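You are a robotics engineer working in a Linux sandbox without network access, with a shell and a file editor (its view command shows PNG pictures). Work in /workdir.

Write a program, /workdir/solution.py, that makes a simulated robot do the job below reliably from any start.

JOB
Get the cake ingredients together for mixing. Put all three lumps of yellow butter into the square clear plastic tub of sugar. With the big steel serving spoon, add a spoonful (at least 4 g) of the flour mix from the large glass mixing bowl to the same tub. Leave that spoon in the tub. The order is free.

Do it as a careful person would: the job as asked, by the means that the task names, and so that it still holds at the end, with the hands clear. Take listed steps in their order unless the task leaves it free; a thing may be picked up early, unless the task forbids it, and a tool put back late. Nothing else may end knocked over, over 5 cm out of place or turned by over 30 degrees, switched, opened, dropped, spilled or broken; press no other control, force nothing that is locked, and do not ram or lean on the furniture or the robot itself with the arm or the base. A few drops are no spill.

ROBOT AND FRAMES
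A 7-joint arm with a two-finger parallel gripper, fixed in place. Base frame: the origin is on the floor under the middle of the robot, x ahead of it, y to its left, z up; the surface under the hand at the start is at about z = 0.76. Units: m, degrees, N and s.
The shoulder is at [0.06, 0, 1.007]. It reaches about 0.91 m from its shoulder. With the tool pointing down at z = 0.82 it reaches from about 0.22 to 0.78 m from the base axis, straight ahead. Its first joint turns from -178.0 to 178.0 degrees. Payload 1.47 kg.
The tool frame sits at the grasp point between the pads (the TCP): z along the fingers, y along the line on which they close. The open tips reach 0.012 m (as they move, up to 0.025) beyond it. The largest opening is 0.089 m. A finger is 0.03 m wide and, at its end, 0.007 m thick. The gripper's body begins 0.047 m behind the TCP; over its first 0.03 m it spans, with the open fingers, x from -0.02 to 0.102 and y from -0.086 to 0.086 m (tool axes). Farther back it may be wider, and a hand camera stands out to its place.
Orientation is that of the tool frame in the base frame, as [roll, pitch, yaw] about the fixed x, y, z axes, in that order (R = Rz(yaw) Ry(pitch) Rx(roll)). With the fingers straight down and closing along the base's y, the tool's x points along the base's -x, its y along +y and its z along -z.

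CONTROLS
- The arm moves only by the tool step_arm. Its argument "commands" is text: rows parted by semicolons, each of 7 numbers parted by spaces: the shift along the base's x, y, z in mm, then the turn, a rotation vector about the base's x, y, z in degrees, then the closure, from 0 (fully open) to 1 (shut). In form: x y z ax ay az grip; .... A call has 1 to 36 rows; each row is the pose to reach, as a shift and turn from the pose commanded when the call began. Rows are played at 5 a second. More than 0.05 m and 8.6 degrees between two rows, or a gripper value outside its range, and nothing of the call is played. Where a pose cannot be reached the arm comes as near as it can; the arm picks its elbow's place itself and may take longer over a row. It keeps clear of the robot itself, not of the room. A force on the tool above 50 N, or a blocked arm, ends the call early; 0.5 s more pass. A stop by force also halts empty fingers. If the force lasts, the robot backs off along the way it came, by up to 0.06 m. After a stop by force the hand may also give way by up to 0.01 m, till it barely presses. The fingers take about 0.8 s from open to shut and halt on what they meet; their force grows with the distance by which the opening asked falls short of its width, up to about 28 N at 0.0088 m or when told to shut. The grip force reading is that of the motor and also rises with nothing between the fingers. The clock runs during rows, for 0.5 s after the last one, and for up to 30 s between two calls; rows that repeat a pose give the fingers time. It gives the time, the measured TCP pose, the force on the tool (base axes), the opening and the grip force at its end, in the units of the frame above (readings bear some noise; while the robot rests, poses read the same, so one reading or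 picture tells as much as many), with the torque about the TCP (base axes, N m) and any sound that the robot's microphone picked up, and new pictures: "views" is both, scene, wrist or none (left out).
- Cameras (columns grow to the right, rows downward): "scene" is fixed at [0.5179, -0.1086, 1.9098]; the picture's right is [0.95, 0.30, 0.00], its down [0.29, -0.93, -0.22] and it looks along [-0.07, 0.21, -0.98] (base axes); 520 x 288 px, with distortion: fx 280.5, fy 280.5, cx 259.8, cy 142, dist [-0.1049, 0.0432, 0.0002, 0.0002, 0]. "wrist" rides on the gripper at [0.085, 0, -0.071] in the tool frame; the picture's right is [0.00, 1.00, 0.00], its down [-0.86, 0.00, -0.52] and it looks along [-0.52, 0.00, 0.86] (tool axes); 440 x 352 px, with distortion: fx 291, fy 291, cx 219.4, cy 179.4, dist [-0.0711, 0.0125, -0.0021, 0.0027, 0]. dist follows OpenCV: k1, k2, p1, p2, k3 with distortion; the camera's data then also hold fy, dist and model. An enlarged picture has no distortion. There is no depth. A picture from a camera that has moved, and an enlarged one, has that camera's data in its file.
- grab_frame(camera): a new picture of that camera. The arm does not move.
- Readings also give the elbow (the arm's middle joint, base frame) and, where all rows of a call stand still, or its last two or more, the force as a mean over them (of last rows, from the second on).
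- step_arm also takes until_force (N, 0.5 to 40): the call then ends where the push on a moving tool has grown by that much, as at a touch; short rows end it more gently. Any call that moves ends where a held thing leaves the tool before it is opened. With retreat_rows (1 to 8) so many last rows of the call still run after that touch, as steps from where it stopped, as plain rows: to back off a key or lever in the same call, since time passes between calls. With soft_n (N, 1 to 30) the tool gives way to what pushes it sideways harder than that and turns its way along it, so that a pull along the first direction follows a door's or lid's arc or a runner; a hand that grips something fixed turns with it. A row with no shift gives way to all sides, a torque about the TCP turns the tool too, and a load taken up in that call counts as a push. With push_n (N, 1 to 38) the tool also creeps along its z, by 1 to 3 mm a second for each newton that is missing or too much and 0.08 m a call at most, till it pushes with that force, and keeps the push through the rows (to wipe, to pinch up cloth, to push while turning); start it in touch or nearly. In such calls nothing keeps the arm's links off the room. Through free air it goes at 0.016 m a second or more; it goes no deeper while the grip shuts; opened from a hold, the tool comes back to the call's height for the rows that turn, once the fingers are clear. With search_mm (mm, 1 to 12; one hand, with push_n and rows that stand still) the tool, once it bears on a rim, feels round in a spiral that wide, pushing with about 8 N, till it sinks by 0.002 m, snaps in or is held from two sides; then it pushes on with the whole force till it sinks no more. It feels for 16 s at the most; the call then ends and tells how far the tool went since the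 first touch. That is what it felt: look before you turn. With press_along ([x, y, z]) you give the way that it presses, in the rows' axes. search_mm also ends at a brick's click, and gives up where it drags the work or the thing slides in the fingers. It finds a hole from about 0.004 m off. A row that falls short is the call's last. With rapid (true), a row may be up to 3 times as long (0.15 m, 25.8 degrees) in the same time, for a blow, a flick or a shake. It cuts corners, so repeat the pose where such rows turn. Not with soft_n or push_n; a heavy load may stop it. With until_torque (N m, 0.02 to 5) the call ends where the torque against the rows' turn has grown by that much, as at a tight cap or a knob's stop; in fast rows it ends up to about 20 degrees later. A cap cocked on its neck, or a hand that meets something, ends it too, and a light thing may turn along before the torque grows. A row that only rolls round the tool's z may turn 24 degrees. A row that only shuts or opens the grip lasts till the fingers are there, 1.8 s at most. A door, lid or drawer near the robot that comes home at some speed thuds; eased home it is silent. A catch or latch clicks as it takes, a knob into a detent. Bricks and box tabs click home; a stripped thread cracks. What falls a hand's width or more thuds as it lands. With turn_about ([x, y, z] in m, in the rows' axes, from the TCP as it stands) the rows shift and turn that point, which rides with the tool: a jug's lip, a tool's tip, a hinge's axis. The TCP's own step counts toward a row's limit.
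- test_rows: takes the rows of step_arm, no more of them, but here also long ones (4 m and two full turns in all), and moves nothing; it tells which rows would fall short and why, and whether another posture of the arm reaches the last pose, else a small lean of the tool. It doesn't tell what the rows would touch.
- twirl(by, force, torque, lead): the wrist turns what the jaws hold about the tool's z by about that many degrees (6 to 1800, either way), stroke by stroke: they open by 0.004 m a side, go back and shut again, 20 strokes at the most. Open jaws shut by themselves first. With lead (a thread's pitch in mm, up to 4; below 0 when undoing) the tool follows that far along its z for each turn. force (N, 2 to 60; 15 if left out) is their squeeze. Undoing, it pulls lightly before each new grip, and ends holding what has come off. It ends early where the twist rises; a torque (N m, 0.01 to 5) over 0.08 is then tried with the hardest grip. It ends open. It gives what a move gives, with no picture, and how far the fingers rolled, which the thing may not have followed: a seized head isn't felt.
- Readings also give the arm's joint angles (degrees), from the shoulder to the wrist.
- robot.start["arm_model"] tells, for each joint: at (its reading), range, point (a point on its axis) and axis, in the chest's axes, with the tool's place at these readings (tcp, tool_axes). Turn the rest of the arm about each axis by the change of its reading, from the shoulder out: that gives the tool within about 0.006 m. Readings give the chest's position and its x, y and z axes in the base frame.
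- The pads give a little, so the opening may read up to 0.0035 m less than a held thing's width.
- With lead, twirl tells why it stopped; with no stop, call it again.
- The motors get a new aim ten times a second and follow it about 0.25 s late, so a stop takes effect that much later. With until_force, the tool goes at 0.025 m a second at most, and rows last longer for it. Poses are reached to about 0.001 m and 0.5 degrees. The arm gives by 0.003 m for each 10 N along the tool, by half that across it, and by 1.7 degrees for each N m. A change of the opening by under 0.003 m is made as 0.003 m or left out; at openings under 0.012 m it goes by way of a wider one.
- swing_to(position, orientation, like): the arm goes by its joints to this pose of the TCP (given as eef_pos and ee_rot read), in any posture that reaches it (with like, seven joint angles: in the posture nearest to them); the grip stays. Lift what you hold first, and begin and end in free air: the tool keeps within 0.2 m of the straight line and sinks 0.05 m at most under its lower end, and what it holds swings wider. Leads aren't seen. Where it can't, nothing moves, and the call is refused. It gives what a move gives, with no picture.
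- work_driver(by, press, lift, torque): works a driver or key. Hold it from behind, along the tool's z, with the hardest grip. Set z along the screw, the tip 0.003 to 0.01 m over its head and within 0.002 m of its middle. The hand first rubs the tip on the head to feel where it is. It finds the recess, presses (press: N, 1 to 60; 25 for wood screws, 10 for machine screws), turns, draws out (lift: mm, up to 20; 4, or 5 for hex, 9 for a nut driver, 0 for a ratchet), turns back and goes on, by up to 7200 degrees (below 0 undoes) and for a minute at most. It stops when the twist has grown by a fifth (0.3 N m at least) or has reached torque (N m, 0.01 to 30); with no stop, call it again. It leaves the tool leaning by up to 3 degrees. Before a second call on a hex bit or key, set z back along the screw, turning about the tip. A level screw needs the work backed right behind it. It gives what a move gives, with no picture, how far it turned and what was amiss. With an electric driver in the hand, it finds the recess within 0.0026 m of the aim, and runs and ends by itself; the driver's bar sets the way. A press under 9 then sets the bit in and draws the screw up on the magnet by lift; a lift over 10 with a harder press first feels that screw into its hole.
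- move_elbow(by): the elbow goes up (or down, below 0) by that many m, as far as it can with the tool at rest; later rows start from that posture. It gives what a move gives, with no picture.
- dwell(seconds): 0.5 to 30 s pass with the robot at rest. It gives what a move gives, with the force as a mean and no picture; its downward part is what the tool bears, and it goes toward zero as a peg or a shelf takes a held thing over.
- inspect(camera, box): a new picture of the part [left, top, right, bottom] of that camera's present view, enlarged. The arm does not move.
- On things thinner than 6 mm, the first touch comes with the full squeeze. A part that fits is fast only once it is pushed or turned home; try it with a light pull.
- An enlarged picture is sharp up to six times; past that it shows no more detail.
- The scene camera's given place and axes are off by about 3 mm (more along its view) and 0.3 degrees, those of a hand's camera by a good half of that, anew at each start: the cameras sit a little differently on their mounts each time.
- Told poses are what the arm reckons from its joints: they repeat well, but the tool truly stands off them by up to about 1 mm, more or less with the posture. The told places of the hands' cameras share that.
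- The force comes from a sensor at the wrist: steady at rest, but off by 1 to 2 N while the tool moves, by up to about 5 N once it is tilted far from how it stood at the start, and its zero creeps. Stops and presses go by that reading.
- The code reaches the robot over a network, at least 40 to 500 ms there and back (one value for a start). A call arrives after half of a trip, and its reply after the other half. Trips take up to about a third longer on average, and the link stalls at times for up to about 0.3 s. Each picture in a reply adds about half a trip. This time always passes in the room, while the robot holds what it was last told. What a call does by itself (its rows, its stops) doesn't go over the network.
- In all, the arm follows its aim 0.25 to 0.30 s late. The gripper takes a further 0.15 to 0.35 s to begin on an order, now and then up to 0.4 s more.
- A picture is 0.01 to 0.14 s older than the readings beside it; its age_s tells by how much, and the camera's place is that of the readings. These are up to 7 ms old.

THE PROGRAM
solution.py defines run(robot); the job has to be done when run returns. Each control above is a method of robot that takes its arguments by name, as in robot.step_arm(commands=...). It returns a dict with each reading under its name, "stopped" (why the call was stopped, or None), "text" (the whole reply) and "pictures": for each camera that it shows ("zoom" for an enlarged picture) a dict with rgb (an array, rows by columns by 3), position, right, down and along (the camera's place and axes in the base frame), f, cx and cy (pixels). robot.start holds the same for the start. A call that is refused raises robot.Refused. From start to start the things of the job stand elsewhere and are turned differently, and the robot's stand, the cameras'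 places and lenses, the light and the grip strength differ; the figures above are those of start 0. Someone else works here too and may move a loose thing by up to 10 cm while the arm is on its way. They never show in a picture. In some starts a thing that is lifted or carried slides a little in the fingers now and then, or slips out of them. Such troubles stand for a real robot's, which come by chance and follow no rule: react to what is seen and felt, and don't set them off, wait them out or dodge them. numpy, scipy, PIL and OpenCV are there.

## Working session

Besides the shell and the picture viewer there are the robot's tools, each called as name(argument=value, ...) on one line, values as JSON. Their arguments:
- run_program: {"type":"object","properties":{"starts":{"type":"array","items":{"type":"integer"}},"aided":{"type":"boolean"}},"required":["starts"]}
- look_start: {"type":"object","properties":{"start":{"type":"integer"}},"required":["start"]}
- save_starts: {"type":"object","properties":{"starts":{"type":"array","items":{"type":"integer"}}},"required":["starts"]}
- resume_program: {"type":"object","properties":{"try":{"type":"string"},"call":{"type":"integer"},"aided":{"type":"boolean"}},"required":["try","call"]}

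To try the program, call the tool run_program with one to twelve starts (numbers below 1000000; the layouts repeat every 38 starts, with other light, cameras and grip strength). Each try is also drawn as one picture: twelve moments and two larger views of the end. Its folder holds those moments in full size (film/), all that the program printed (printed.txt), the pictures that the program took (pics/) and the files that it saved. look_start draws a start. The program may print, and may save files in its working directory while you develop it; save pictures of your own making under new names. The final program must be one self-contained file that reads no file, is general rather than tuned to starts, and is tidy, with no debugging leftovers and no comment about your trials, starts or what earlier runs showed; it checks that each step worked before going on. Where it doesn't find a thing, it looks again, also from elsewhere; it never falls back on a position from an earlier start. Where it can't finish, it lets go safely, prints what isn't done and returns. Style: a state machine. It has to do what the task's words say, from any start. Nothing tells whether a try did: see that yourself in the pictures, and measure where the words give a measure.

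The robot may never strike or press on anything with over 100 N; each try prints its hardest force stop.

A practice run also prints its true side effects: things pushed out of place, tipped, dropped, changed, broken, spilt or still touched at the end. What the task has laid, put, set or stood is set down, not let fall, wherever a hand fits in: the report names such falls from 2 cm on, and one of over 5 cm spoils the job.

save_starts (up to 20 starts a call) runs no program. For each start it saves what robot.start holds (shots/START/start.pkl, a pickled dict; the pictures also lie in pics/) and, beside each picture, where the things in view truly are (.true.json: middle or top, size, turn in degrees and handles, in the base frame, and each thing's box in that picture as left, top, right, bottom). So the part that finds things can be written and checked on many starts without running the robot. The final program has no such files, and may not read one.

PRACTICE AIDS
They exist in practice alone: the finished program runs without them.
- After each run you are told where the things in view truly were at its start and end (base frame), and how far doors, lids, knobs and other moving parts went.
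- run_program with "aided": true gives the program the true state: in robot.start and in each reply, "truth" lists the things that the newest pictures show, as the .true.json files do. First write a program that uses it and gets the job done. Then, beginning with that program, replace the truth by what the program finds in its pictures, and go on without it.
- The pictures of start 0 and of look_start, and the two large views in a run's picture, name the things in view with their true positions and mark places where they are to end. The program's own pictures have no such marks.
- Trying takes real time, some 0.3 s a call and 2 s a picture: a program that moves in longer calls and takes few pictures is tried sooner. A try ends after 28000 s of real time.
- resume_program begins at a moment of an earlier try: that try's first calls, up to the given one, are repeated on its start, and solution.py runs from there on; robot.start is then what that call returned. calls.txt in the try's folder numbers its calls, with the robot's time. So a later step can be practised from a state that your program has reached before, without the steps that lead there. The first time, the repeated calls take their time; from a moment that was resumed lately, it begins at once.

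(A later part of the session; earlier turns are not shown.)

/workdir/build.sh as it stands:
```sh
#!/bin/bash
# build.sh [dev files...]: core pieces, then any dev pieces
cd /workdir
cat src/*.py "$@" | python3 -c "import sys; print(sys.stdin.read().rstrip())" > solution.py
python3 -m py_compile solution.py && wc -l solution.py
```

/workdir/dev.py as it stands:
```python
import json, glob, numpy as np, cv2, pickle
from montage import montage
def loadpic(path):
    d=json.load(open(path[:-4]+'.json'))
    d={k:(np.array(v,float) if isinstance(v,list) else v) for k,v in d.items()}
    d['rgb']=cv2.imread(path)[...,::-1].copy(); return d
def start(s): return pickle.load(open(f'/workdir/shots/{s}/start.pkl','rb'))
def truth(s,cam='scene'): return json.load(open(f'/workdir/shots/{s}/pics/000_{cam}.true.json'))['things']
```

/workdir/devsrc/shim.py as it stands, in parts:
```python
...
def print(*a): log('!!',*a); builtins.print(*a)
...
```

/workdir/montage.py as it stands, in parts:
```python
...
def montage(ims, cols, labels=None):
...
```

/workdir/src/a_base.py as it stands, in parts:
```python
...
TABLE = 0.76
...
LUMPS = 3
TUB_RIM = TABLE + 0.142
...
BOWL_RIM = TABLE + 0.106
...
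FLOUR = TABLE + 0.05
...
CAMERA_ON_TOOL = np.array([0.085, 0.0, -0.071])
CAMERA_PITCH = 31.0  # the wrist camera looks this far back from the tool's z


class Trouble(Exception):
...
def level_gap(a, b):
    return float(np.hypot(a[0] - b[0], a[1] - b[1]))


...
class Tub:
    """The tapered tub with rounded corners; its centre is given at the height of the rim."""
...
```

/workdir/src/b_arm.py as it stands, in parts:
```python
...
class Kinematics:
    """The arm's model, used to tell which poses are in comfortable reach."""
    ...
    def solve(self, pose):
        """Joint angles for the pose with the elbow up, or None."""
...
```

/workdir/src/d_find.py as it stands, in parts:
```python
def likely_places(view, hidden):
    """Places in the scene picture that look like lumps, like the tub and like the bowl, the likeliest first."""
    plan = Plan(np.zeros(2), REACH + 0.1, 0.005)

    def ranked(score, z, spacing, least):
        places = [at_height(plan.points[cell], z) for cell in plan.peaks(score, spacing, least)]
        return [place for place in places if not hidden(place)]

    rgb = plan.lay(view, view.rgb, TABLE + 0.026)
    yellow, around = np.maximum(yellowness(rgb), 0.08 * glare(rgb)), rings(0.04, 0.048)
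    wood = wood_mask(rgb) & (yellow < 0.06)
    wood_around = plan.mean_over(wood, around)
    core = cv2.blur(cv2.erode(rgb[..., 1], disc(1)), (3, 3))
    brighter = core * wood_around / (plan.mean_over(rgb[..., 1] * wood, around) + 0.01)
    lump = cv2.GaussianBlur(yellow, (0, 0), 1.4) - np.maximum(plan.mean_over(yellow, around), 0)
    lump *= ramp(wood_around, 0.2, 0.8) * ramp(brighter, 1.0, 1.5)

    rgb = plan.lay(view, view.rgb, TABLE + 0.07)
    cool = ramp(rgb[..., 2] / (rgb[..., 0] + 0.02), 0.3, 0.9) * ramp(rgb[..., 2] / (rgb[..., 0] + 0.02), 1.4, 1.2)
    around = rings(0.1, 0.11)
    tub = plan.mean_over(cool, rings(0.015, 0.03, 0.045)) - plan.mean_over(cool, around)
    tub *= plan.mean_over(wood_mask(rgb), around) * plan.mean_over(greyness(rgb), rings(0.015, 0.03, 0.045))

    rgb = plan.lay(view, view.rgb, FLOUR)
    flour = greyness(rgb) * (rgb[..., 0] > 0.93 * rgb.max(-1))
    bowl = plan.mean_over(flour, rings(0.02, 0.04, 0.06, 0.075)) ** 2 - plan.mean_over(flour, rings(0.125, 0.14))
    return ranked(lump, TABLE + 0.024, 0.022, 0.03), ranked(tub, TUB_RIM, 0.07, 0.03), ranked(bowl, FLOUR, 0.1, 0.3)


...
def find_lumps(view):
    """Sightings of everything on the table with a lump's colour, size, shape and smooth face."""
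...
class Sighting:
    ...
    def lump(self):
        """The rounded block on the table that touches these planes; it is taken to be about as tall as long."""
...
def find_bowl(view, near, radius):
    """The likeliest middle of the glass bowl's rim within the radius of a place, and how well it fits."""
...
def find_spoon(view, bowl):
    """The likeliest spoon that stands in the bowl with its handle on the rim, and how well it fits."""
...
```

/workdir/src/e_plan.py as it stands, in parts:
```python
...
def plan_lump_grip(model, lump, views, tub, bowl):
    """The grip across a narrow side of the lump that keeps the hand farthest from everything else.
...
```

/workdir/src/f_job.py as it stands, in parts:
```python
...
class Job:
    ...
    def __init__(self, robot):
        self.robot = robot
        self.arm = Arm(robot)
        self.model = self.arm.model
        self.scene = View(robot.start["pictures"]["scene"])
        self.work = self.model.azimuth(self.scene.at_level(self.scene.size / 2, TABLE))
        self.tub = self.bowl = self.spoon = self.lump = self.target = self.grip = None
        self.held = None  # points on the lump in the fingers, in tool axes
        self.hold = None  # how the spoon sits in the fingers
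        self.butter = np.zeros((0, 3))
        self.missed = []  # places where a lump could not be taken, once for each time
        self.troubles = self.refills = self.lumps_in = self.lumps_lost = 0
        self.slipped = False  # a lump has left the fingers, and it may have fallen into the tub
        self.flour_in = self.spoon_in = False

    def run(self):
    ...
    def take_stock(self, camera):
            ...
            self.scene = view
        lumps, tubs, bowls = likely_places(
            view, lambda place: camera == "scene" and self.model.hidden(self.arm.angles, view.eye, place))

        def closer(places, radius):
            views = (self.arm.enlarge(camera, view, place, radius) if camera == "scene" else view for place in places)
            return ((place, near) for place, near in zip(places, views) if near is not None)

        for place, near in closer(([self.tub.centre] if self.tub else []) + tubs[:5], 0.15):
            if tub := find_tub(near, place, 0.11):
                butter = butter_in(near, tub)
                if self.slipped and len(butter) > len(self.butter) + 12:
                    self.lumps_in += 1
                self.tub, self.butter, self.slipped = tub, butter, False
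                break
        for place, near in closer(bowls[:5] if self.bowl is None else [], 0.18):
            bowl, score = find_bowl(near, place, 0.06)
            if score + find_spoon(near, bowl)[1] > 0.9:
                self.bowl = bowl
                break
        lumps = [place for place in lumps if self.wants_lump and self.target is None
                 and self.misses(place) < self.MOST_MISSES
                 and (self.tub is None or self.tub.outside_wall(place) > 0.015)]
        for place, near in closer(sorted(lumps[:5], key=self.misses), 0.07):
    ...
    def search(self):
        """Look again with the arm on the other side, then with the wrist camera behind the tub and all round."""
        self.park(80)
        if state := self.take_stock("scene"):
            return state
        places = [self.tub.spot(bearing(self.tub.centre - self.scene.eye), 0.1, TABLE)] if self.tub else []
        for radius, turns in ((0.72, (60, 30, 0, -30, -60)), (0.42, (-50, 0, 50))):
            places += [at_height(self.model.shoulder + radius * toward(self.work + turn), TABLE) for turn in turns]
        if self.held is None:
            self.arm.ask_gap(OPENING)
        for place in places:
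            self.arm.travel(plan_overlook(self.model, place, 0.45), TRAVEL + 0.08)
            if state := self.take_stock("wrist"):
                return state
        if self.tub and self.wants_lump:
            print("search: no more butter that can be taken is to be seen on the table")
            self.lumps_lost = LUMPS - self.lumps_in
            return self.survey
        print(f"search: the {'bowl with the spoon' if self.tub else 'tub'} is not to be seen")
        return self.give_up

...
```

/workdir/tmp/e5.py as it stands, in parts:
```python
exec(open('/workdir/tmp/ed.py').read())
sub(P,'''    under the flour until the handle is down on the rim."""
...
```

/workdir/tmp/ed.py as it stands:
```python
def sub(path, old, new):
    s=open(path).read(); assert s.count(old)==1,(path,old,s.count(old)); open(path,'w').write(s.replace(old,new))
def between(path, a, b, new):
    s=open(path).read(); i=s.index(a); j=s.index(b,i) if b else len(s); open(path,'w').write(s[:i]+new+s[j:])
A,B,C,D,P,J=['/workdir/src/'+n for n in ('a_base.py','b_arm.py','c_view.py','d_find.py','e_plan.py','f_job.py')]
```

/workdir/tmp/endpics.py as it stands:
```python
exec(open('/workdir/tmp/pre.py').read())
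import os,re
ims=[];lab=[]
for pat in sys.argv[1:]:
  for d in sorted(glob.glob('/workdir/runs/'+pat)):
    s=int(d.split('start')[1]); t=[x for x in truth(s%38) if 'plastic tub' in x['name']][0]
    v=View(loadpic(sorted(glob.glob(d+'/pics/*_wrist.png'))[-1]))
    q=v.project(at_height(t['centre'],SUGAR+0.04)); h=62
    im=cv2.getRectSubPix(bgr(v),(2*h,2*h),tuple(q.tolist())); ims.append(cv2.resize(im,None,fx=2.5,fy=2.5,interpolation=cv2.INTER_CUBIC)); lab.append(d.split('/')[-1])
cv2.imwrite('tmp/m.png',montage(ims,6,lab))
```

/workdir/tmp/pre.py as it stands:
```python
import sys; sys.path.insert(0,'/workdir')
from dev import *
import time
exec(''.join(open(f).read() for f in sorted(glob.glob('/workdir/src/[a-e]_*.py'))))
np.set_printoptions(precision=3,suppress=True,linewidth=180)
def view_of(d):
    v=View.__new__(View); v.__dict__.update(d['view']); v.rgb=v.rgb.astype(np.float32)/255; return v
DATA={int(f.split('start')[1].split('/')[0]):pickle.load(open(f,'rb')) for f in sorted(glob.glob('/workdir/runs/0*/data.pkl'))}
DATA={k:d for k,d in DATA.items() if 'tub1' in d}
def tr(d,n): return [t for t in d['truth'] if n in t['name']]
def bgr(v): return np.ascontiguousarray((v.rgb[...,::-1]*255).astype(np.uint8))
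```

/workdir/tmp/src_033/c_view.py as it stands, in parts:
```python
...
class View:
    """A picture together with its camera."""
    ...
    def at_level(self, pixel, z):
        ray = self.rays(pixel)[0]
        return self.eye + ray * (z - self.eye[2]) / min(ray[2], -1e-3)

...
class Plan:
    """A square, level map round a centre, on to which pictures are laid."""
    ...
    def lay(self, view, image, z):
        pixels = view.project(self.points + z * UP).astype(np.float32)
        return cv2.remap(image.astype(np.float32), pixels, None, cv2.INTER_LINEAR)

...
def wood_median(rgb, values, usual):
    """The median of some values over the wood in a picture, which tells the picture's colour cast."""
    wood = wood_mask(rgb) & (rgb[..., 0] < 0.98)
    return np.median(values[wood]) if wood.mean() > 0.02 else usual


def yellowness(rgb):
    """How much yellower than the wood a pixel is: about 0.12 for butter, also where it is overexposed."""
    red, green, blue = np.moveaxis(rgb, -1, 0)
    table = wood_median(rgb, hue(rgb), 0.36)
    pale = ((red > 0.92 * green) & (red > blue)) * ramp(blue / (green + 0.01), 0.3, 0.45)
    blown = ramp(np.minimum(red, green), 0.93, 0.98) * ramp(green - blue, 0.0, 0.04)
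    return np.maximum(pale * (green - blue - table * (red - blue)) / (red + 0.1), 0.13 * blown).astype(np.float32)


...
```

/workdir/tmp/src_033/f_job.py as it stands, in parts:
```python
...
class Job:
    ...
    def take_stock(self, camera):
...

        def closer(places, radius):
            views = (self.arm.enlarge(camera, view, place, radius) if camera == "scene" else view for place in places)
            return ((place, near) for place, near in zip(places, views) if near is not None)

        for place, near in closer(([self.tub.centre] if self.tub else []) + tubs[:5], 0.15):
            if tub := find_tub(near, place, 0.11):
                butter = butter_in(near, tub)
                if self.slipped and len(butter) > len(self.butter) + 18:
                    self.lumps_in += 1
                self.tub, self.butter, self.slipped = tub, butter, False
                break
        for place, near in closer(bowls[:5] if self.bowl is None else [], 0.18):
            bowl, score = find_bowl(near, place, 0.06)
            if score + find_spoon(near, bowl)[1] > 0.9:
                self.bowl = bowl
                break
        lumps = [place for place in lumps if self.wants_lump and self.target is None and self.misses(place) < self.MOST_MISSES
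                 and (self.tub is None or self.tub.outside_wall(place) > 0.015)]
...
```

View /workdir/tmp/m.png

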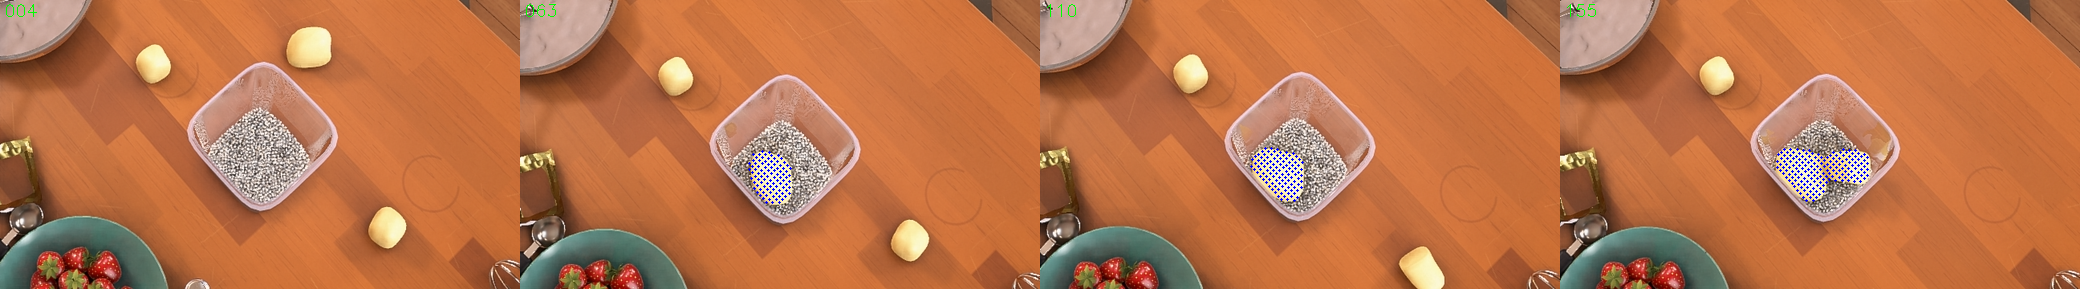

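```bash
cd /workdir && python3 - <<'E'
exec(open('tmp/ed.py').read())
sub(J,'''                if self.slipped and len(butter) > len(self.butter) + 12:
                    self.lumps_in += 1
''','''                if self.slipped and len(butter) > len(self.butter) + 18:
                    self.fallen_in += 1
''')
sub(J,'''        self.flour_in = self.spoon_in = False
''','''        self.fallen_in = 0  # lumps that seem to have done so; they count only once the table is seen to be clear
        self.flour_in = self.spoon_in = False
''')
sub(J,'''            self.lumps_lost = LUMPS - self.lumps_in
''','''            self.lumps_in = min(self.lumps_in + self.fallen_in, LUMPS)
            self.lumps_lost = LUMPS - self.lumps_in
''')
E
python3 tmp/endpics.py '034*'; grep -v step_arm runs/034_start155/calls.txt | tr '\n' ';' | sed 's/ s / /g'; echo; echo; grep -v step_arm runs/034_start157/calls.txt | tr '\n' ';'| sed 's/ s / /g'; ls runs/034_start157/pics | grep png | tr '\n' ' '
```

```text
2 10.2 swing_to;3 10.5 grab_frame;4 12.2 inspect;5 13.6 inspect;6 14.9 inspect;7 16.4 inspect;8 17.8 inspect;9 19.1 inspect;10 20.4 inspect;11 21.8 inspect;12 23.2 inspect;14 33.2 swing_to;15 33.5 grab_frame;16 35.3 inspect;17 36.7 inspect;18 38.0 inspect;19 39.4 inspect;20 40.7 inspect;21 42.0 inspect;22 43.4 inspect;23 44.7 inspect;24 46.0 inspect;26 52.6 swing_to;27 53.0 grab_frame;30 64.4 grab_frame;61 123.8 grab_frame;66 136.6 grab_frame;68 144.0 swing_to;69 144.3 grab_frame;70 145.9 inspect;71 147.2 inspect;72 148.5 inspect;73 149.7 inspect;74 151.0 inspect;75 152.4 inspect;77 160.9 swing_to;78 161.2 grab_frame;81 171.2 grab_frame;100 209.1 grab_frame;105 221.6 grab_frame;107 229.0 swing_to;108 229.3 grab_frame;109 230.9 inspect;110 232.3 inspect;111 233.6 inspect;112 234.9 inspect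;113 236.2 inspect;114 237.3 inspect;116 246.6 swing_to;117 246.9 grab_frame;120 257.6 grab_frame;141 298.4 grab_frame;146 311.1 grab_frame;148 318.4 swing_to;149 318.7 grab_frame;150 320.3 inspect;151 321.5 inspect;152 322.7 inspect;153 324.0 inspect;154 325.2 inspect;156 335.8 swing_to;157 336.1 grab_frame;158 337.7 inspect;159 338.9 inspect;160 339.7 inspect;161 340.9 inspect;162 342.1 inspect;164 348.6 grab_frame;166 356.2 grab_frame;168 366.4 grab_frame;170 376.6 grab_frame;172 383.7 grab_frame;174 393.3 swing_to;175 393.7 grab_frame;180 406.1 grab_frame;182 414.0 grab_frame;184 418.6 grab_frame;186 426.8 dwell;187 427.1 grab_frame;195 448.0 grab_frame;

2 9.1 swing_to;3 9.2 grab_frame;4 10.6 inspect;5 11.7 inspect;6 12.7 inspect;8 21.7 swing_to;9 21.8 grab_frame;12 31.9 grab_frame;14 35.8 dwell;18 48.5 swing_to;19 48.5 grab_frame;20 49.9 inspect;21 50.9 inspect;23 59.6 swing_to;24 59.7 grab_frame;27 69.1 grab_frame;47 103.5 grab_frame;52 115.2 grab_frame;54 121.7 swing_to;55 121.8 grab_frame;56 123.0 inspect;57 124.0 inspect;59 131.8 swing_to;60 131.9 grab_frame;63 142.6 grab_frame;87 184.3 grab_frame;92 196.5 grab_frame;94 203.3 swing_to;95 203.4 grab_frame;96 204.6 inspect;97 205.6 inspect;99 213.3 swing_to;100 213.4 grab_frame;104 226.6 dwell;108 238.2 swing_to;109 238.3 grab_frame;110 239.6 inspect;111 240.7 inspect;112 240.9 inspect;113 241.1 inspect;115 248.9 swing_to;116 249.0 grab_frame;120 262.4 dwell;124 274.2 swing_to;125 274.3 grab_frame;126 275.5 inspect;127 276.4 inspect;128 276.7 inspect;130 283.9 swing_to;131 283.9 grab_frame;134 292.8 grab_frame;156 330.4 grab_frame;161 341.8 grab_frame;163 348.3 swing_to;164 348.4 grab_frame;165 349.7 inspect;167 356.1 swing_to;168 356.1 grab_frame;173 367.4 grab_frame;175 374.9 grab_frame;177 379.5 grab_frame;179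 387.2 dwell;180 387.3 grab_frame;188 406.4 grab_frame;000_scene.png 000_wrist.png 004_scene.png 005_zoom.png 006_zoom.png 007_zoom.png 011_wrist.png 015_wrist.png 025_scene.png 026_zoom.png 027_zoom.png 031_wrist.png 035_wrist.png 061_wrist.png 067_wrist.png 071_scene.png 072_zoom.png 073_zoom.png 077_wrist.png 081_wrist.png 110_wrist.png 116_wrist.png 119_scene.png 120_zoom.png 121_zoom.png 124_wrist.png 135_scene.png 136_zoom.png 137_zoom.png 138_zoom.png 139_zoom.png 142_wrist.png 153_scene.png 154_zoom.png 155_zoom.png 156_zoom.png 159_wrist.png 163_wrist.png 187_wrist.png 193_wrist.png 196_scene.png 197_zoom.png 200_wrist.png 206_wrist.png 208_wrist.png 210_wrist.png 214_wrist.png 222_wrist.png 
```

View /workdir/tmp/m.png

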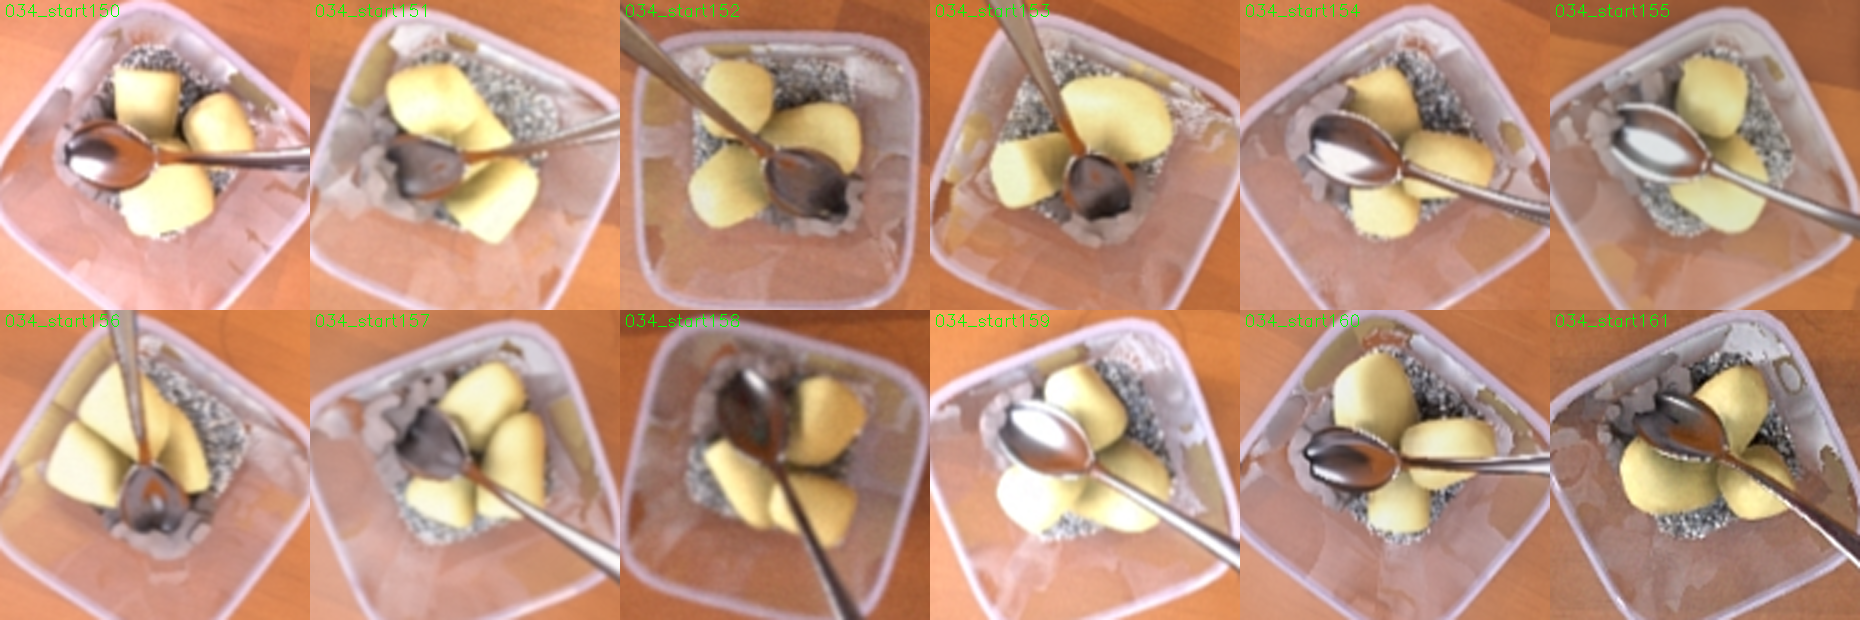

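```bash
cd /workdir && cat > tmp/t155.py <<'E'
exec(open('/workdir/tmp/pre.py').read())
d='runs/034_start155/pics/'
sc=sorted(glob.glob(d+'*_scene.png')); z=sorted(glob.glob(d+'*_zoom.png')); w=sorted(glob.glob(d+'*_wrist.png'))
print([f[-13:-4] for f in sc],[f[-12:-9] for f in z],[f[-13:-10] for f in w])
v=View(loadpic(sc[1])); L=likely_places(v,lambda p:False); print([np.round(p,3) for p in L[2][:6]])
ims=[cv2.resize(bgr(v),(520,288))]; lab=['scene']
for f in z[:4]+z[-10:-9]:
    v=View(loadpic(f)); ims.append(bgr(v)); lab.append(f[-12:])
    c=v.at_level(v.size/2,FLOUR)
    if level_gap(c,[0.654,-0.117])<0.1:
        b,s=find_bowl(v,c,0.06); print(f,c,b,s,find_spoon(v,b))
d='runs/034_start157/pics/'
for n in ('124_wrist','142_wrist','159_wrist'):
    v=View(loadpic(d+n+'.png')); ims.append(cv2.copyMakeBorder(cv2.resize(bgr(v),(360,288)),0,0,0,160,cv2.BORDER_CONSTANT)); lab.append('157 '+n)
cv2.imwrite('tmp/m.png',montage(ims,3,lab))
E
python3 tmp/t155.py
```

```text
['000_scene', '004_scene', '019_scene', '090_scene', '137_scene', '183_scene', '192_scene'] ['005', '006', '007', '008', '010', '011', '012', '013', '015', '020', '021', '022', '023', '025', '026', '027', '028', '030', '091', '092', '093', '094', '095', '096', '138', '139', '140', '141', '142', '143', '184', '185', '186', '187', '188', '193', '194', '195', '196', '197'] ['000', '034', '038', '079', '086', '101', '105', '127', '133', '147', '150', '174', '180', '199', '202', '204', '207', '209', '212', '218', '220', '223', '226', '235']
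[array([ 0.525, -0.655,  0.81 ]), array([-0.58 , -0.145,  0.81 ]), array([ 0.35, -0.85,  0.81]), array([-0.31, -0.65,  0.81]), array([-0.315, -0.51 ,  0.81 ]), array([-0.43 , -0.555,  0.81 ])]
```

View /workdir/tmp/m.png

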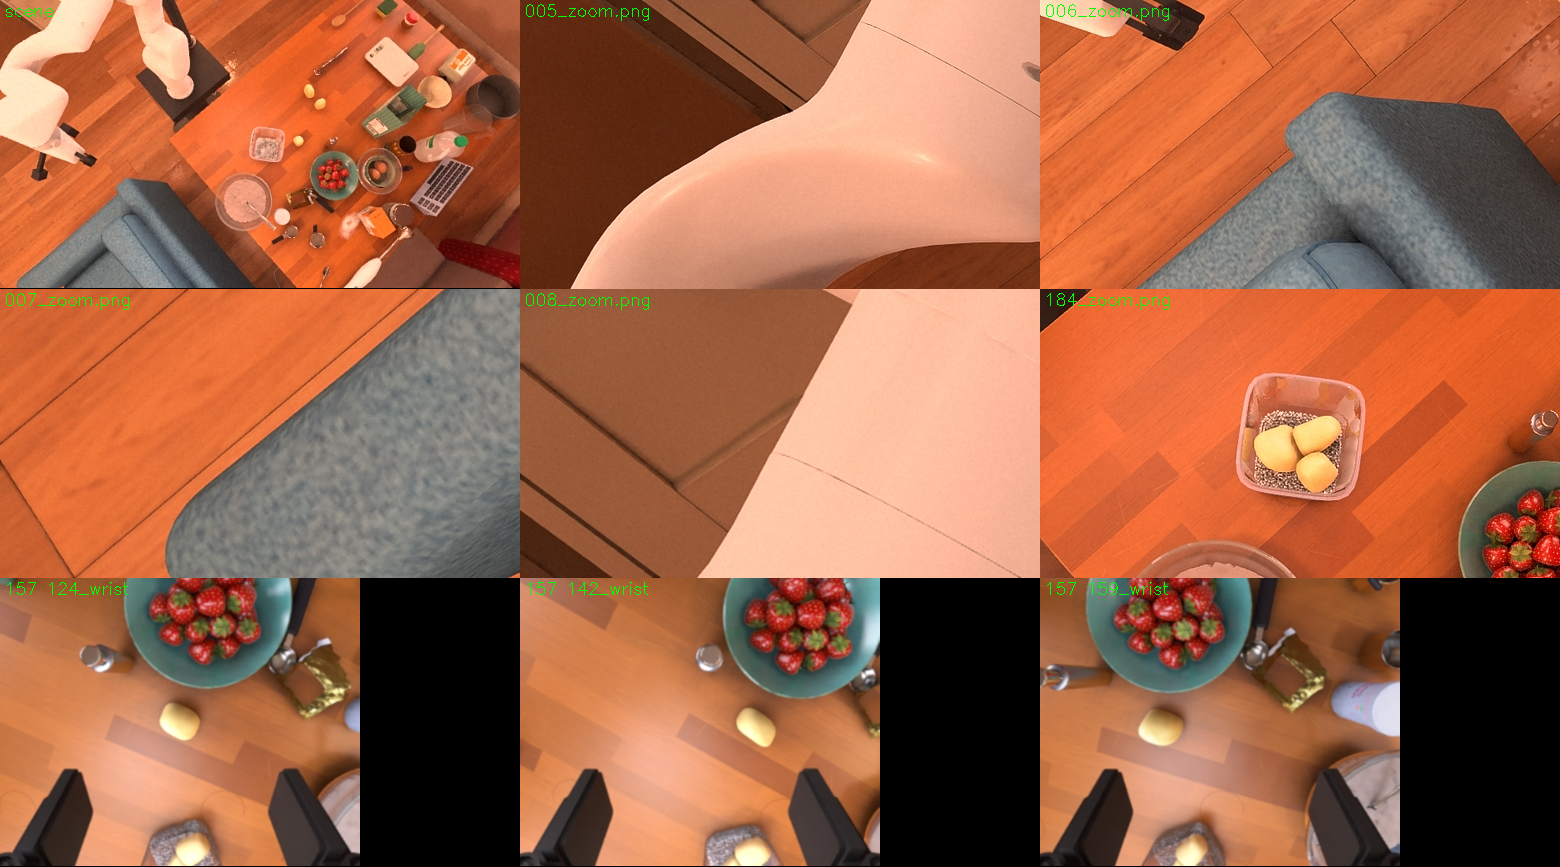

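```bash
cd /workdir && cat > tmp/t_wb.py <<'E'
exec(open('/workdir/tmp/pre.py').read())
from multiprocessing import Pool
import os,copy
F={}
for d in sorted(glob.glob('runs/0*_start*')):
    s=int(d.split('start')[1]); sc=sorted(glob.glob(d+'/pics/*_scene.png'))
    if len(sc)>1 and int(d[5:8])>=24: F[s]=sc[1]
for s in range(40):
    if s not in F:
        g=glob.glob(f'shots/{s}/pics/*scene.png')
        if g: F[s]=g[0]
def rank(pl,c,r): return next((i for i,p in enumerate(pl) if level_gap(p,c)<r),99)
def balanced(v,k):
    v=copy.copy(v); plan=Plan(v.at_level(v.size/2,TABLE),0.45,0.005); rgb=plan.lay(v,v.rgb,TABLE)
    r=rgb[...,0]+1e-3
    g,b=wood_median(rgb,rgb[...,1]/r,0.6),wood_median(rgb,rgb[...,2]/r,0.38)
    v.rgb=(v.rgb*np.array([1,0.6/g,0.38/b])**k).astype(np.float32); return v,g,b
def one(s):
    v=View(loadpic(F[s])); T=truth(s%38); tub=[x for x in T if 'plastic tub' in x['name']]; bowl=[x for x in T if 'glass mixing' in x['name']]
    out=[s]
    for k in (0,0.6,1):
        w,g,b=balanced(v,k); L=likely_places(w,lambda p:False)
        out+=[rank(L[1],tub[0]['centre'],0.1) if tub else -1,rank(L[2],bowl[0]['centre'],0.06) if bowl else -1]
    return out+[round(float(g),2),round(float(b),2)]
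if __name__=='__main__':
    with Pool(2) as p: R=p.map(one,sorted(F))
    a=np.array(R); print(len(a),np.percentile(a[:,-2:],[0,5,25,50,75,95,100],axis=0).T)
    for r in R:
        if max(r[1:7])>0: print(r)
E
time python3 tmp/t_wb.py
```

```text
108 [[0.46  0.58  0.607 0.63  0.66  0.69  0.71 ]
 [0.24  0.34  0.37  0.415 0.46  0.516 0.56 ]]
[2, 0, 0, 0, 0, 0, 3, 0.67, 0.51]
[4, 1, 0, 1, 0, 1, 0, 0.68, 0.52]
[7, 1, 0, 1, 0, 2, 4, 0.67, 0.49]
[9, 0, 1, 0, 1, 0, 1, 0.61, 0.36]
[10, 0, 0, 0, 0, 0, 2, 0.64, 0.44]
[22, 0, 0, 0, 0, 0, 1, 0.65, 0.46]
[24, 0, 1, 0, 0, 0, 5, 0.67, 0.5]
[29, 0, 0, 0, 99, 0, 99, 0.57, 0.29]
[35, 0, 1, 0, 1, 0, 1, 0.61, 0.38]
[69, 0, 1, 0, 0, 0, 0, 0.66, 0.48]
[99, 0, 5, 0, 0, 0, 0, 0.69, 0.51]
[101, 4, 0, 3, 0, 2, 5, 0.7, 0.53]
[102, 0, 2, 0, 0, 0, 0, 0.71, 0.56]
[120, 0, 1, 0, 1, 0, 1, 0.62, 0.41]
[121, 1, 0, 0, 0, 1, 0, 0.66, 0.45]
[122, 0, 0, 0, 0, 0, 1, 0.65, 0.47]
[127, 0, 0, 0, 1, 0, 4, 0.65, 0.46]
[129, 1, 0, 1, 0, 0, 0, 0.68, 0.5]
[130, 1, 0, 0, 0, 1, 0, 0.67, 0.47]
[131, 0, 0, 0, 0, 0, 1, 0.66, 0.48]
[135, 0, 0, 0, 0, 0, 1, 0.68, 0.47]
[137, 0, 0, 0, 0, 0, 1, 0.7, 0.5]
[149, 0, 1, 0, 1, 0, 0, 0.59, 0.35]
[151, 0, 0, 0, 0, 0, 1, 0.65, 0.44]
[155, 13, 99, 0, 3, 0, 0, 0.46, 0.24]
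real	2m33.408s
user	4m37.301s
sys	0m17.783s
```

```bash
cd /workdir && python3 - <<'E'
exec(open('tmp/ed.py').read())
between('tmp/t_wb.py','def balanced','def one','''def balanced(v,k):
    v=copy.copy(v); rgb=v.rgb
    wood=np.array([wood_median(rgb,rgb[...,c],u) for c,u in enumerate((0.7,0.44,0.29))])
    white=np.percentile(rgb,99,axis=(0,1))
    gw=wood[0]/wood*[1,0.63,0.41]; gp=white[0]/white
    gain=[np.ones(3),np.maximum(np.minimum(gw,gp),1),np.maximum(np.sqrt(np.minimum(gw,gp**3)*np.minimum(gw,gp)),1)][(0,0.6,1).index(k)]
    v.rgb=(v.rgb*gain).astype(np.float32); return v,gw[2],gp[2]
''')
E
time python3 tmp/t_wb.py
```

```text
108 [[0.8   0.884 0.97  1.02  1.09  1.193 1.7  ]
 [0.95  0.964 1.    1.    1.04  1.126 1.3  ]]
[4, 1, 0, 1, 0, 1, 0, 0.95, 1.0]
[7, 1, 0, 1, 0, 1, 0, 0.98, 1.0]
[9, 0, 1, 0, 1, 0, 1, 1.09, 1.0]
[24, 0, 1, 0, 1, 0, 1, 0.91, 1.0]
[35, 0, 1, 0, 1, 0, 1, 1.16, 1.03]
[69, 0, 1, 0, 1, 0, 1, 0.94, 1.0]
[99, 0, 5, 0, 5, 0, 5, 0.88, 1.0]
[101, 4, 0, 4, 0, 4, 0, 0.94, 1.0]
[102, 0, 2, 0, 2, 0, 2, 0.8, 0.99]
[120, 0, 1, 0, 1, 0, 1, 0.96, 1.0]
[121, 1, 0, 1, 0, 1, 0, 1.0, 1.0]
[129, 1, 0, 1, 0, 1, 0, 0.88, 1.0]
[130, 1, 0, 1, 0, 1, 0, 0.94, 0.98]
[149, 0, 1, 0, 1, 0, 1, 1.18, 1.0]
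[155, 13, 99, 0, 5, 0, 0, 1.7, 1.3]
real	2m15.279s
user	3m59.987s
sys	0m15.317s
```

```bash
cd /workdir && python3 - <<'E'
exec(open('tmp/ed.py').read())
sub(C,'''def yellowness(rgb):''','''def cooled(rgb):
    """The picture without a warm cast, as far as both its wood and its brightest things show one."""
    wood = np.array([wood_median(rgb, rgb[..., channel], usual) for channel, usual in enumerate(WOOD)]) / WOOD
    white = np.percentile(rgb, 99, axis=(0, 1)) + 0.01
    return rgb * np.maximum(np.minimum(wood[0] / wood, (white[0] / white) ** 2), 1)


def yellowness(rgb):''')
sub(A,'''CAMERA_PITCH = 31.0  # the wrist camera looks this far back from the tool's z
''','''CAMERA_PITCH = 31.0  # the wrist camera looks this far back from the tool's z
WOOD = (0.7, 0.44, 0.29)  # the table's colour in white light
''')
f=C if 'def likely_places' in open(C).read() else D
sub(f,'''    rgb = plan.lay(view, view.rgb, TABLE + 0.07)
''','''    neutral = cooled(view.rgb)
    rgb = plan.lay(view, neutral, TABLE + 0.07)
''')
sub(f,'''    rgb = plan.lay(view, view.rgb, FLOUR)
''','''    rgb = plan.lay(view, neutral, FLOUR)
''')
sub(J,"tubs[:5]","tubs[:7]"); sub(J,"bowls[:5]","bowls[:7]")
between('tmp/t_wb.py','def balanced','def one','''def balanced(v,k): return v,0,0
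''')
sub('tmp/t_wb.py','for k in (0,0.6,1):','for k in (0,):'); sub('tmp/t_wb.py','r[1:7]','r[1:3]')
E
python3 tmp/t_wb.py; ./build.sh devsrc/shim.py
```

```text
108 [[0. 0. 0. 0. 0. 0. 0.]
 [0. 0. 0. 0. 0. 0. 0.]]
[4, 1, 0, 0.0, 0.0]
[7, 1, 0, 0.0, 0.0]
[9, 0, 1, 0.0, 0.0]
[24, 0, 1, 0.0, 0.0]
[35, 0, 1, 0.0, 0.0]
[69, 0, 1, 0.0, 0.0]
[99, 0, 5, 0.0, 0.0]
[101, 4, 0, 0.0, 0.0]
[102, 0, 2, 0.0, 0.0]
[120, 0, 1, 0.0, 0.0]
[121, 1, 0, 0.0, 0.0]
[129, 1, 0, 0.0, 0.0]
[130, 1, 0, 0.0, 0.0]
[149, 0, 1, 0.0, 0.0]
1592 solution.py
```

run_program(starts=[157,153,155], aided=true)

```text
start 157: the program ran to its end; ended at 292 s after 143 calls; force stops 0; side effects: none; picture: runs/035_start157/film.png
truly, at the start (base frame, m): butter piece middle [0.671, 0.375, 0.784], turned -32.0 degrees; clear plastic tub middle [0.531, 0.201, 0.831], turned -45.0 degrees; butter piece middle [0.729, 0.296, 0.789], turned -2.0 degrees; butter piece middle [0.585, 0.582, 0.782], turned 121.0 degrees; steel serving spoon middle [0.752, -0.01, 0.833], turned -173.0 degrees; large glass mixing bowl middle [0.704, -0.017, 0.813], turned -90.0 degrees
truly, at the end (base frame, m): butter piece middle [0.525, 0.163, 0.794], turned 116.0 degrees; clear plastic tub middle [0.53, 0.201, 0.831], turned -47.0 degrees; butter piece middle [0.544, 0.226, 0.801], turned -132.0 degrees; butter piece middle [0.516, 0.202, 0.791], turned 82.0 degrees; steel serving spoon middle [0.53, 0.244, 0.883], turned -87.0 degrees; large glass mixing bowl middle [0.704, -0.017, 0.813], turned -90.0 degrees; salt mill plunger middle [0.768, 0.4, 0.878], slid to -0.0 (shut 0.0, open 0.016); baking powder lid middle [0.844, 0.052, 0.857], turned -105.0 degrees; steel salt mill middle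 [0.768, 0.4, 0.812], turned -90.0 degrees
truly, parts that move: salt mill plunger slides from 0 (shut) to 16 (open) mm: -0 at the start, -0 to -0 on the way, -0 at the end
Done: the butter, a spoonful of flour and the spoon are in the tub.

start 153: the program ran to its end; ended at 338 s after 161 calls; force stops 0; side effects: none; picture: runs/035_start153/film.png
truly, at the start (base frame, m): butter piece middle [0.582, 0.056, 0.784], turned 80.0 degrees; clear plastic tub middle [0.564, 0.229, 0.831], turned 91.0 degrees; butter piece middle [0.426, 0.171, 0.789], turned 54.0 degrees; butter piece middle [0.507, 0.385, 0.782], turned 13.0 degrees; steel serving spoon middle [0.702, -0.11, 0.833], turned -173.0 degrees; large glass mixing bowl middle [0.654, -0.117, 0.813], turned -90.0 degrees
truly, at the end (base frame, m): butter piece middle [0.568, 0.256, 0.815], turned 89.0 degrees; clear plastic tub middle [0.564, 0.229, 0.831], turned 91.0 degrees; butter piece middle [0.586, 0.221, 0.798], turned 139.0 degrees; butter piece middle [0.537, 0.247, 0.798], turned -34.0 degrees; steel serving spoon middle [0.586, 0.252, 0.866], turned -134.0 degrees; large glass mixing bowl middle [0.654, -0.117, 0.813], turned -90.0 degrees; salt mill plunger middle [0.718, 0.3, 0.878], slid to -0.0 (shut 0.0, open 0.016); steel salt mill middle [0.718, 0.3, 0.812], turned -90.0 degrees; strawberry middle [0.776, 0.21, 0.781], turned 8.0 degrees; strawberry middle [0.78, 0.254, 0.781], turned 33.0 degrees; strawberry middle [0.807, 0.251, 0.797], turned -40.0 degrees; strawberry middle [0.794, 0.228, 0.784], turned 71.0 degrees; strawberry middle [0.827, 0.225, 0.804], turned 44.0 degrees; strawberry middle [0.797, 0.178, 0.78], turned -134.0 degrees;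 strawberry middle [0.806, 0.278, 0.78], turned -70.0 degrees; strawberry middle [0.814, 0.199, 0.784], turned -62.0 degrees
truly, parts that move: salt mill plunger slides from 0 (shut) to 16 (open) mm: -0 at the start, -0 to -0 on the way, -0 at the end
Done: the butter, a spoonful of flour and the spoon are in the tub.

start 155: the program ran to its end; ended at 337 s after 146 calls; force stops 0; side effects: none; picture: runs/035_start155/film.png
truly, at the start (base frame, m): butter piece middle [0.565, 0.407, 0.784], turned 69.0 degrees; clear plastic tub middle [0.555, 0.093, 0.831], turned 40.0 degrees; butter piece middle [0.49, 0.414, 0.789], turned 73.0 degrees; butter piece middle [0.621, 0.222, 0.782], turned -11.0 degrees; steel serving spoon middle [0.702, -0.11, 0.833], turned -173.0 degrees; large glass mixing bowl middle [0.654, -0.117, 0.813], turned -90.0 degrees
truly, at the end (base frame, m): butter piece middle [0.517, 0.092, 0.793], turned 47.0 degrees; clear plastic tub middle [0.554, 0.092, 0.831], turned 39.0 degrees; butter piece middle [0.568, 0.072, 0.797], turned 93.0 degrees; butter piece middle [0.562, 0.129, 0.795], turned 178.0 degrees; steel serving spoon middle [0.557, 0.131, 0.878], turned -95.0 degrees; large glass mixing bowl middle [0.654, -0.117, 0.813], turned -90.0 degrees; salt mill plunger middle [0.718, 0.3, 0.878], slid to -0.0 (shut 0.0, open 0.016); baking powder lid middle [0.794, -0.048, 0.857], turned -105.0 degrees; steel salt mill middle [0.718, 0.3, 0.812], turned -90.0 degrees; strawberry middle [0.776, 0.21, 0.781], turned 8.0 degrees; white baking powder tub middle [0.794, -0.048, 0.81], turned -105.0 degrees; strawberry middle [0.797, 0.178, 0.78], turned -134.0 degrees; gold butter wrapper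 middle [0.798, 0.051, 0.788], turned -112.0 degrees; strawberry middle [0.817, 0.164, 0.788], turned -168.0 degrees; strawberry middle [0.794, 0.228, 0.784], turned 71.0 degrees; strawberry middle [0.814, 0.199, 0.784], turned -62.0 degrees
truly, parts that move: salt mill plunger slides from 0 (shut) to 16 (open) mm: -0 at the start, -0 to -0 on the way, -0 at the end
Done: the butter, a spoonful of flour and the spoon are in the tub.
```

```bash
cd /workdir && sed -n '100,105p;116,121p' runs/034_start157/calls.txt; cat > tmp/t157.py <<'E'
exec(open('/workdir/tmp/pre.py').read())
d='runs/034_start157/pics/'
model=Kinematics(pickle.load(open('shots/5/start.pkl','rb')))
tub=Tub(np.array([0.531,0.201,TUB_RIM]),-45); bowl=np.array([0.704,-0.017,BOWL_RIM])
for sc,w in (('119','124'),('135','142'),('153','159')):
    s=View(loadpic(d+sc+'_scene.png')); v=View(loadpic(d+w+'_wrist.png'))
    l=min(find_lumps(v),key=lambda o:level_gap(o.centre,[0.729,0.296])).lump()
    g=plan_lump_grip(model,l,[s,v],tub,bowl); print(l.centre,round(l.yaw),np.round(l.half,3),g.pose,g.entry.p,model.solve(g.pose),model.solve(g.entry))
E
python3 tmp/t157.py; cat > solution.py <<'E'
def run(robot):
    print(robot.start['text'][:900])
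E
```

```text
100 213.4 s grab_frame
101 219.8 s step_arm
102 222.8 s step_arm
103 225.0 s step_arm
104 226.6 s dwell
105 227.8 s step_arm
116 249.0 s grab_frame
117 255.8 s step_arm
118 258.9 s step_arm
119 260.8 s step_arm
120 262.4 s dwell
121 263.6 s step_arm
[0.729 0.298 0.789] 84 [0.027 0.02  0.029] Pose(p=array([0.729, 0.298, 0.793]), heading=np.float64(354.00860996827964), lean=np.float64(45.0)) [0.729 0.298 0.848] [ 34.377  48.869 -11.922  87.113 -67.927  16.645  97.195] [ 32.57   42.087  -8.629  89.708 -62.522  20.     88.838]
[0.728 0.302 0.79 ] -12 [0.019 0.028 0.03 ] Pose(p=array([0.728, 0.302, 0.791]), heading=np.float64(-11.863413578957854), lean=np.float64(55.0)) [0.728 0.302 0.846] [ 37.692  50.315 -11.108  85.901 -87.403  27.525 121.638] [ 36.538  43.59   -9.238  88.697 -82.753  28.829 114.026]
[0.728 0.296 0.789] 93 [0.027 0.021 0.029] Pose(p=array([0.728, 0.296, 0.792]), heading=np.float64(362.9141774578687), lean=np.float64(25.0)) [0.728 0.296 0.847] [ 26.768  49.491  -2.113  81.617 -17.68   26.769  37.035] [ 26.714  44.161  -1.559  81.331 -15.887  32.312  34.647]
```

resume_program(try="034_start157", call=102)

```text
start 157: the program ran to its end; ended at 223 s after 0 calls; force stops 0; side effects: tub is still touched; picture: runs/036_start157/film.png
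truly, at the start (base frame, m): butter piece middle [0.671, 0.375, 0.784], turned -32.0 degrees; clear plastic tub middle [0.531, 0.201, 0.831], turned -45.0 degrees; butter piece middle [0.729, 0.296, 0.789], turned -2.0 degrees; butter piece middle [0.585, 0.582, 0.782], turned 121.0 degrees; steel serving spoon middle [0.752, -0.01, 0.833], turned -173.0 degrees; large glass mixing bowl middle [0.704, -0.017, 0.813], turned -90.0 degrees
truly, at the end (base frame, m): butter piece middle [0.57, 0.201, 0.798], turned 116.0 degrees; clear plastic tub middle [0.532, 0.201, 0.831], turned -45.0 degrees; butter piece middle [0.729, 0.296, 0.789], turned -2.0 degrees; steel serving spoon middle [0.752, -0.01, 0.833], turned -173.0 degrees; large glass mixing bowl middle [0.704, -0.017, 0.813], turned -90.0 degrees; strawberry middle [0.826, 0.31, 0.781], turned 8.0 degrees; steel salt mill middle [0.768, 0.4, 0.812], turned -90.0 degrees; strawberry middle [0.83, 0.354, 0.781], turned 33.0 degrees; strawberry middle [0.847, 0.278, 0.78], turned -134.0 degrees; strawberry middle [0.844, 0.328, 0.784], turned 71.0 degrees; strawberry middle [0.864, 0.299, 0.784], turned -62.0 degrees; salt mill plunger middle [0.768, 0.4, 0.878], slid to -0.0 (shut 0.0, open 0.016); strawberry middle [0.857, 0.351, 0.797], turned -40.0 degrees; strawberry middle [0.867, 0.264, 0.788], turned -168.0 degrees; strawberry middle [0.856, 0.378, 0.78], turned -70.0 degrees; strawberry middle [0.871, 0.331, 0.779], turned 174.0 degrees
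truly, parts that move: salt mill plunger slides from 0 (shut) to 16 (open) mm: -0 at the start, -0 to -0 on the way, -0 at the end
time: 222.8
eef_pos: [0.73, 0.2992, 0.7963]
ee_rot: [-179.8, -45.0, -6.1]
ft_force: [-0.5, 0.0, -1.3]
moment: [-0.01, -0.18, 0.01]
finger_gap: 0.0775
grasp_force: 0.0
joint angles: [52.5, 53.9, -34.6, 91.8, -28.4, 5.6, 72.7]
elbow: [0.2428, 0.1901, 1.145]
joints allow a turn about the tool's z of: [170.0, -270.0]
the wrist leant on something, up to 8 N
chest position: [-0.0002, -0.0001, 1.007]
chest axes: [[1.0, 0.0, 0.0002], [0.0, 1.0, 0.0], [-0.0002, 0.0, 1.0]]
```

resume_program(try="034_start157", call=118)

```text
start 157: the program ran to its end; ended at 259 s after 0 calls; force stops 0; side effects: tub is still touched; picture: runs/037_start157/film.png
truly, at the start (base frame, m): butter piece middle [0.671, 0.375, 0.784], turned -32.0 degrees; clear plastic tub middle [0.531, 0.201, 0.831], turned -45.0 degrees; butter piece middle [0.729, 0.296, 0.789], turned -2.0 degrees; butter piece middle [0.585, 0.582, 0.782], turned 121.0 degrees; steel serving spoon middle [0.752, -0.01, 0.833], turned -173.0 degrees; large glass mixing bowl middle [0.704, -0.017, 0.813], turned -90.0 degrees
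truly, at the end (base frame, m): butter piece middle [0.571, 0.201, 0.797], turned 109.0 degrees; clear plastic tub middle [0.534, 0.204, 0.833], turned -45.0 degrees; butter piece middle [0.729, 0.296, 0.789], turned -2.0 degrees; butter piece middle [0.522, 0.203, 0.795], turned 90.0 degrees; steel serving spoon middle [0.752, -0.01, 0.833], turned -173.0 degrees; large glass mixing bowl middle [0.704, -0.017, 0.813], turned -90.0 degrees; steel salt mill middle [0.768, 0.4, 0.812], turned -90.0 degrees; strawberry middle [0.826, 0.31, 0.781], turned 8.0 degrees; strawberry middle [0.83, 0.354, 0.781], turned 33.0 degrees; salt mill plunger middle [0.768, 0.4, 0.878], slid to -0.0 (shut 0.0, open 0.016); strawberry middle [0.844, 0.328, 0.784], turned 71.0 degrees; strawberry middle [0.847, 0.278, 0.78], turned -134.0 degrees; strawberry middle [0.857, 0.351, 0.797], turned -40.0 degrees; strawberry middle [0.864, 0.299, 0.784], turned -62.0 degrees; strawberry middle [0.856, 0.378, 0.78], turned -70.0 degrees; strawberry middle [0.871, 0.331, 0.779], turned 174.0 degrees
truly, parts that move: salt mill plunger slides from 0 (shut) to 16 (open) mm: -0 at the start, -0 to -0 on the way, -0 at the end
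time: 258.9
eef_pos: [0.7346, 0.3123, 0.8171]
ee_rot: [-177.1, -56.4, -13.6]
ft_force: [-0.2, -0.4, -1.4]
moment: [0.0, -0.18, 0.05]
finger_gap: 0.0796
grasp_force: 0.0
joint angles: [66.4, 62.9, -52.2, 91.1, -32.6, 4.1, 94.9]
elbow: [0.2078, 0.2361, 1.112]
joints allow a turn about the tool's z of: [150.0, -290.0]
the wrist leant on something, up to 55 N
chest position: [-0.0001, -0.0001, 1.007]
chest axes: [[1.0, -0.0001, 0.0001], [0.0001, 1.0, 0.0], [-0.0001, 0.0, 1.0]]
hardest press of base, trunk or arm so far: 55 N
stops so far: 1
stopped in row 9: the arm was blocked (hand on something outside); the commanded pose is now the measured one
```

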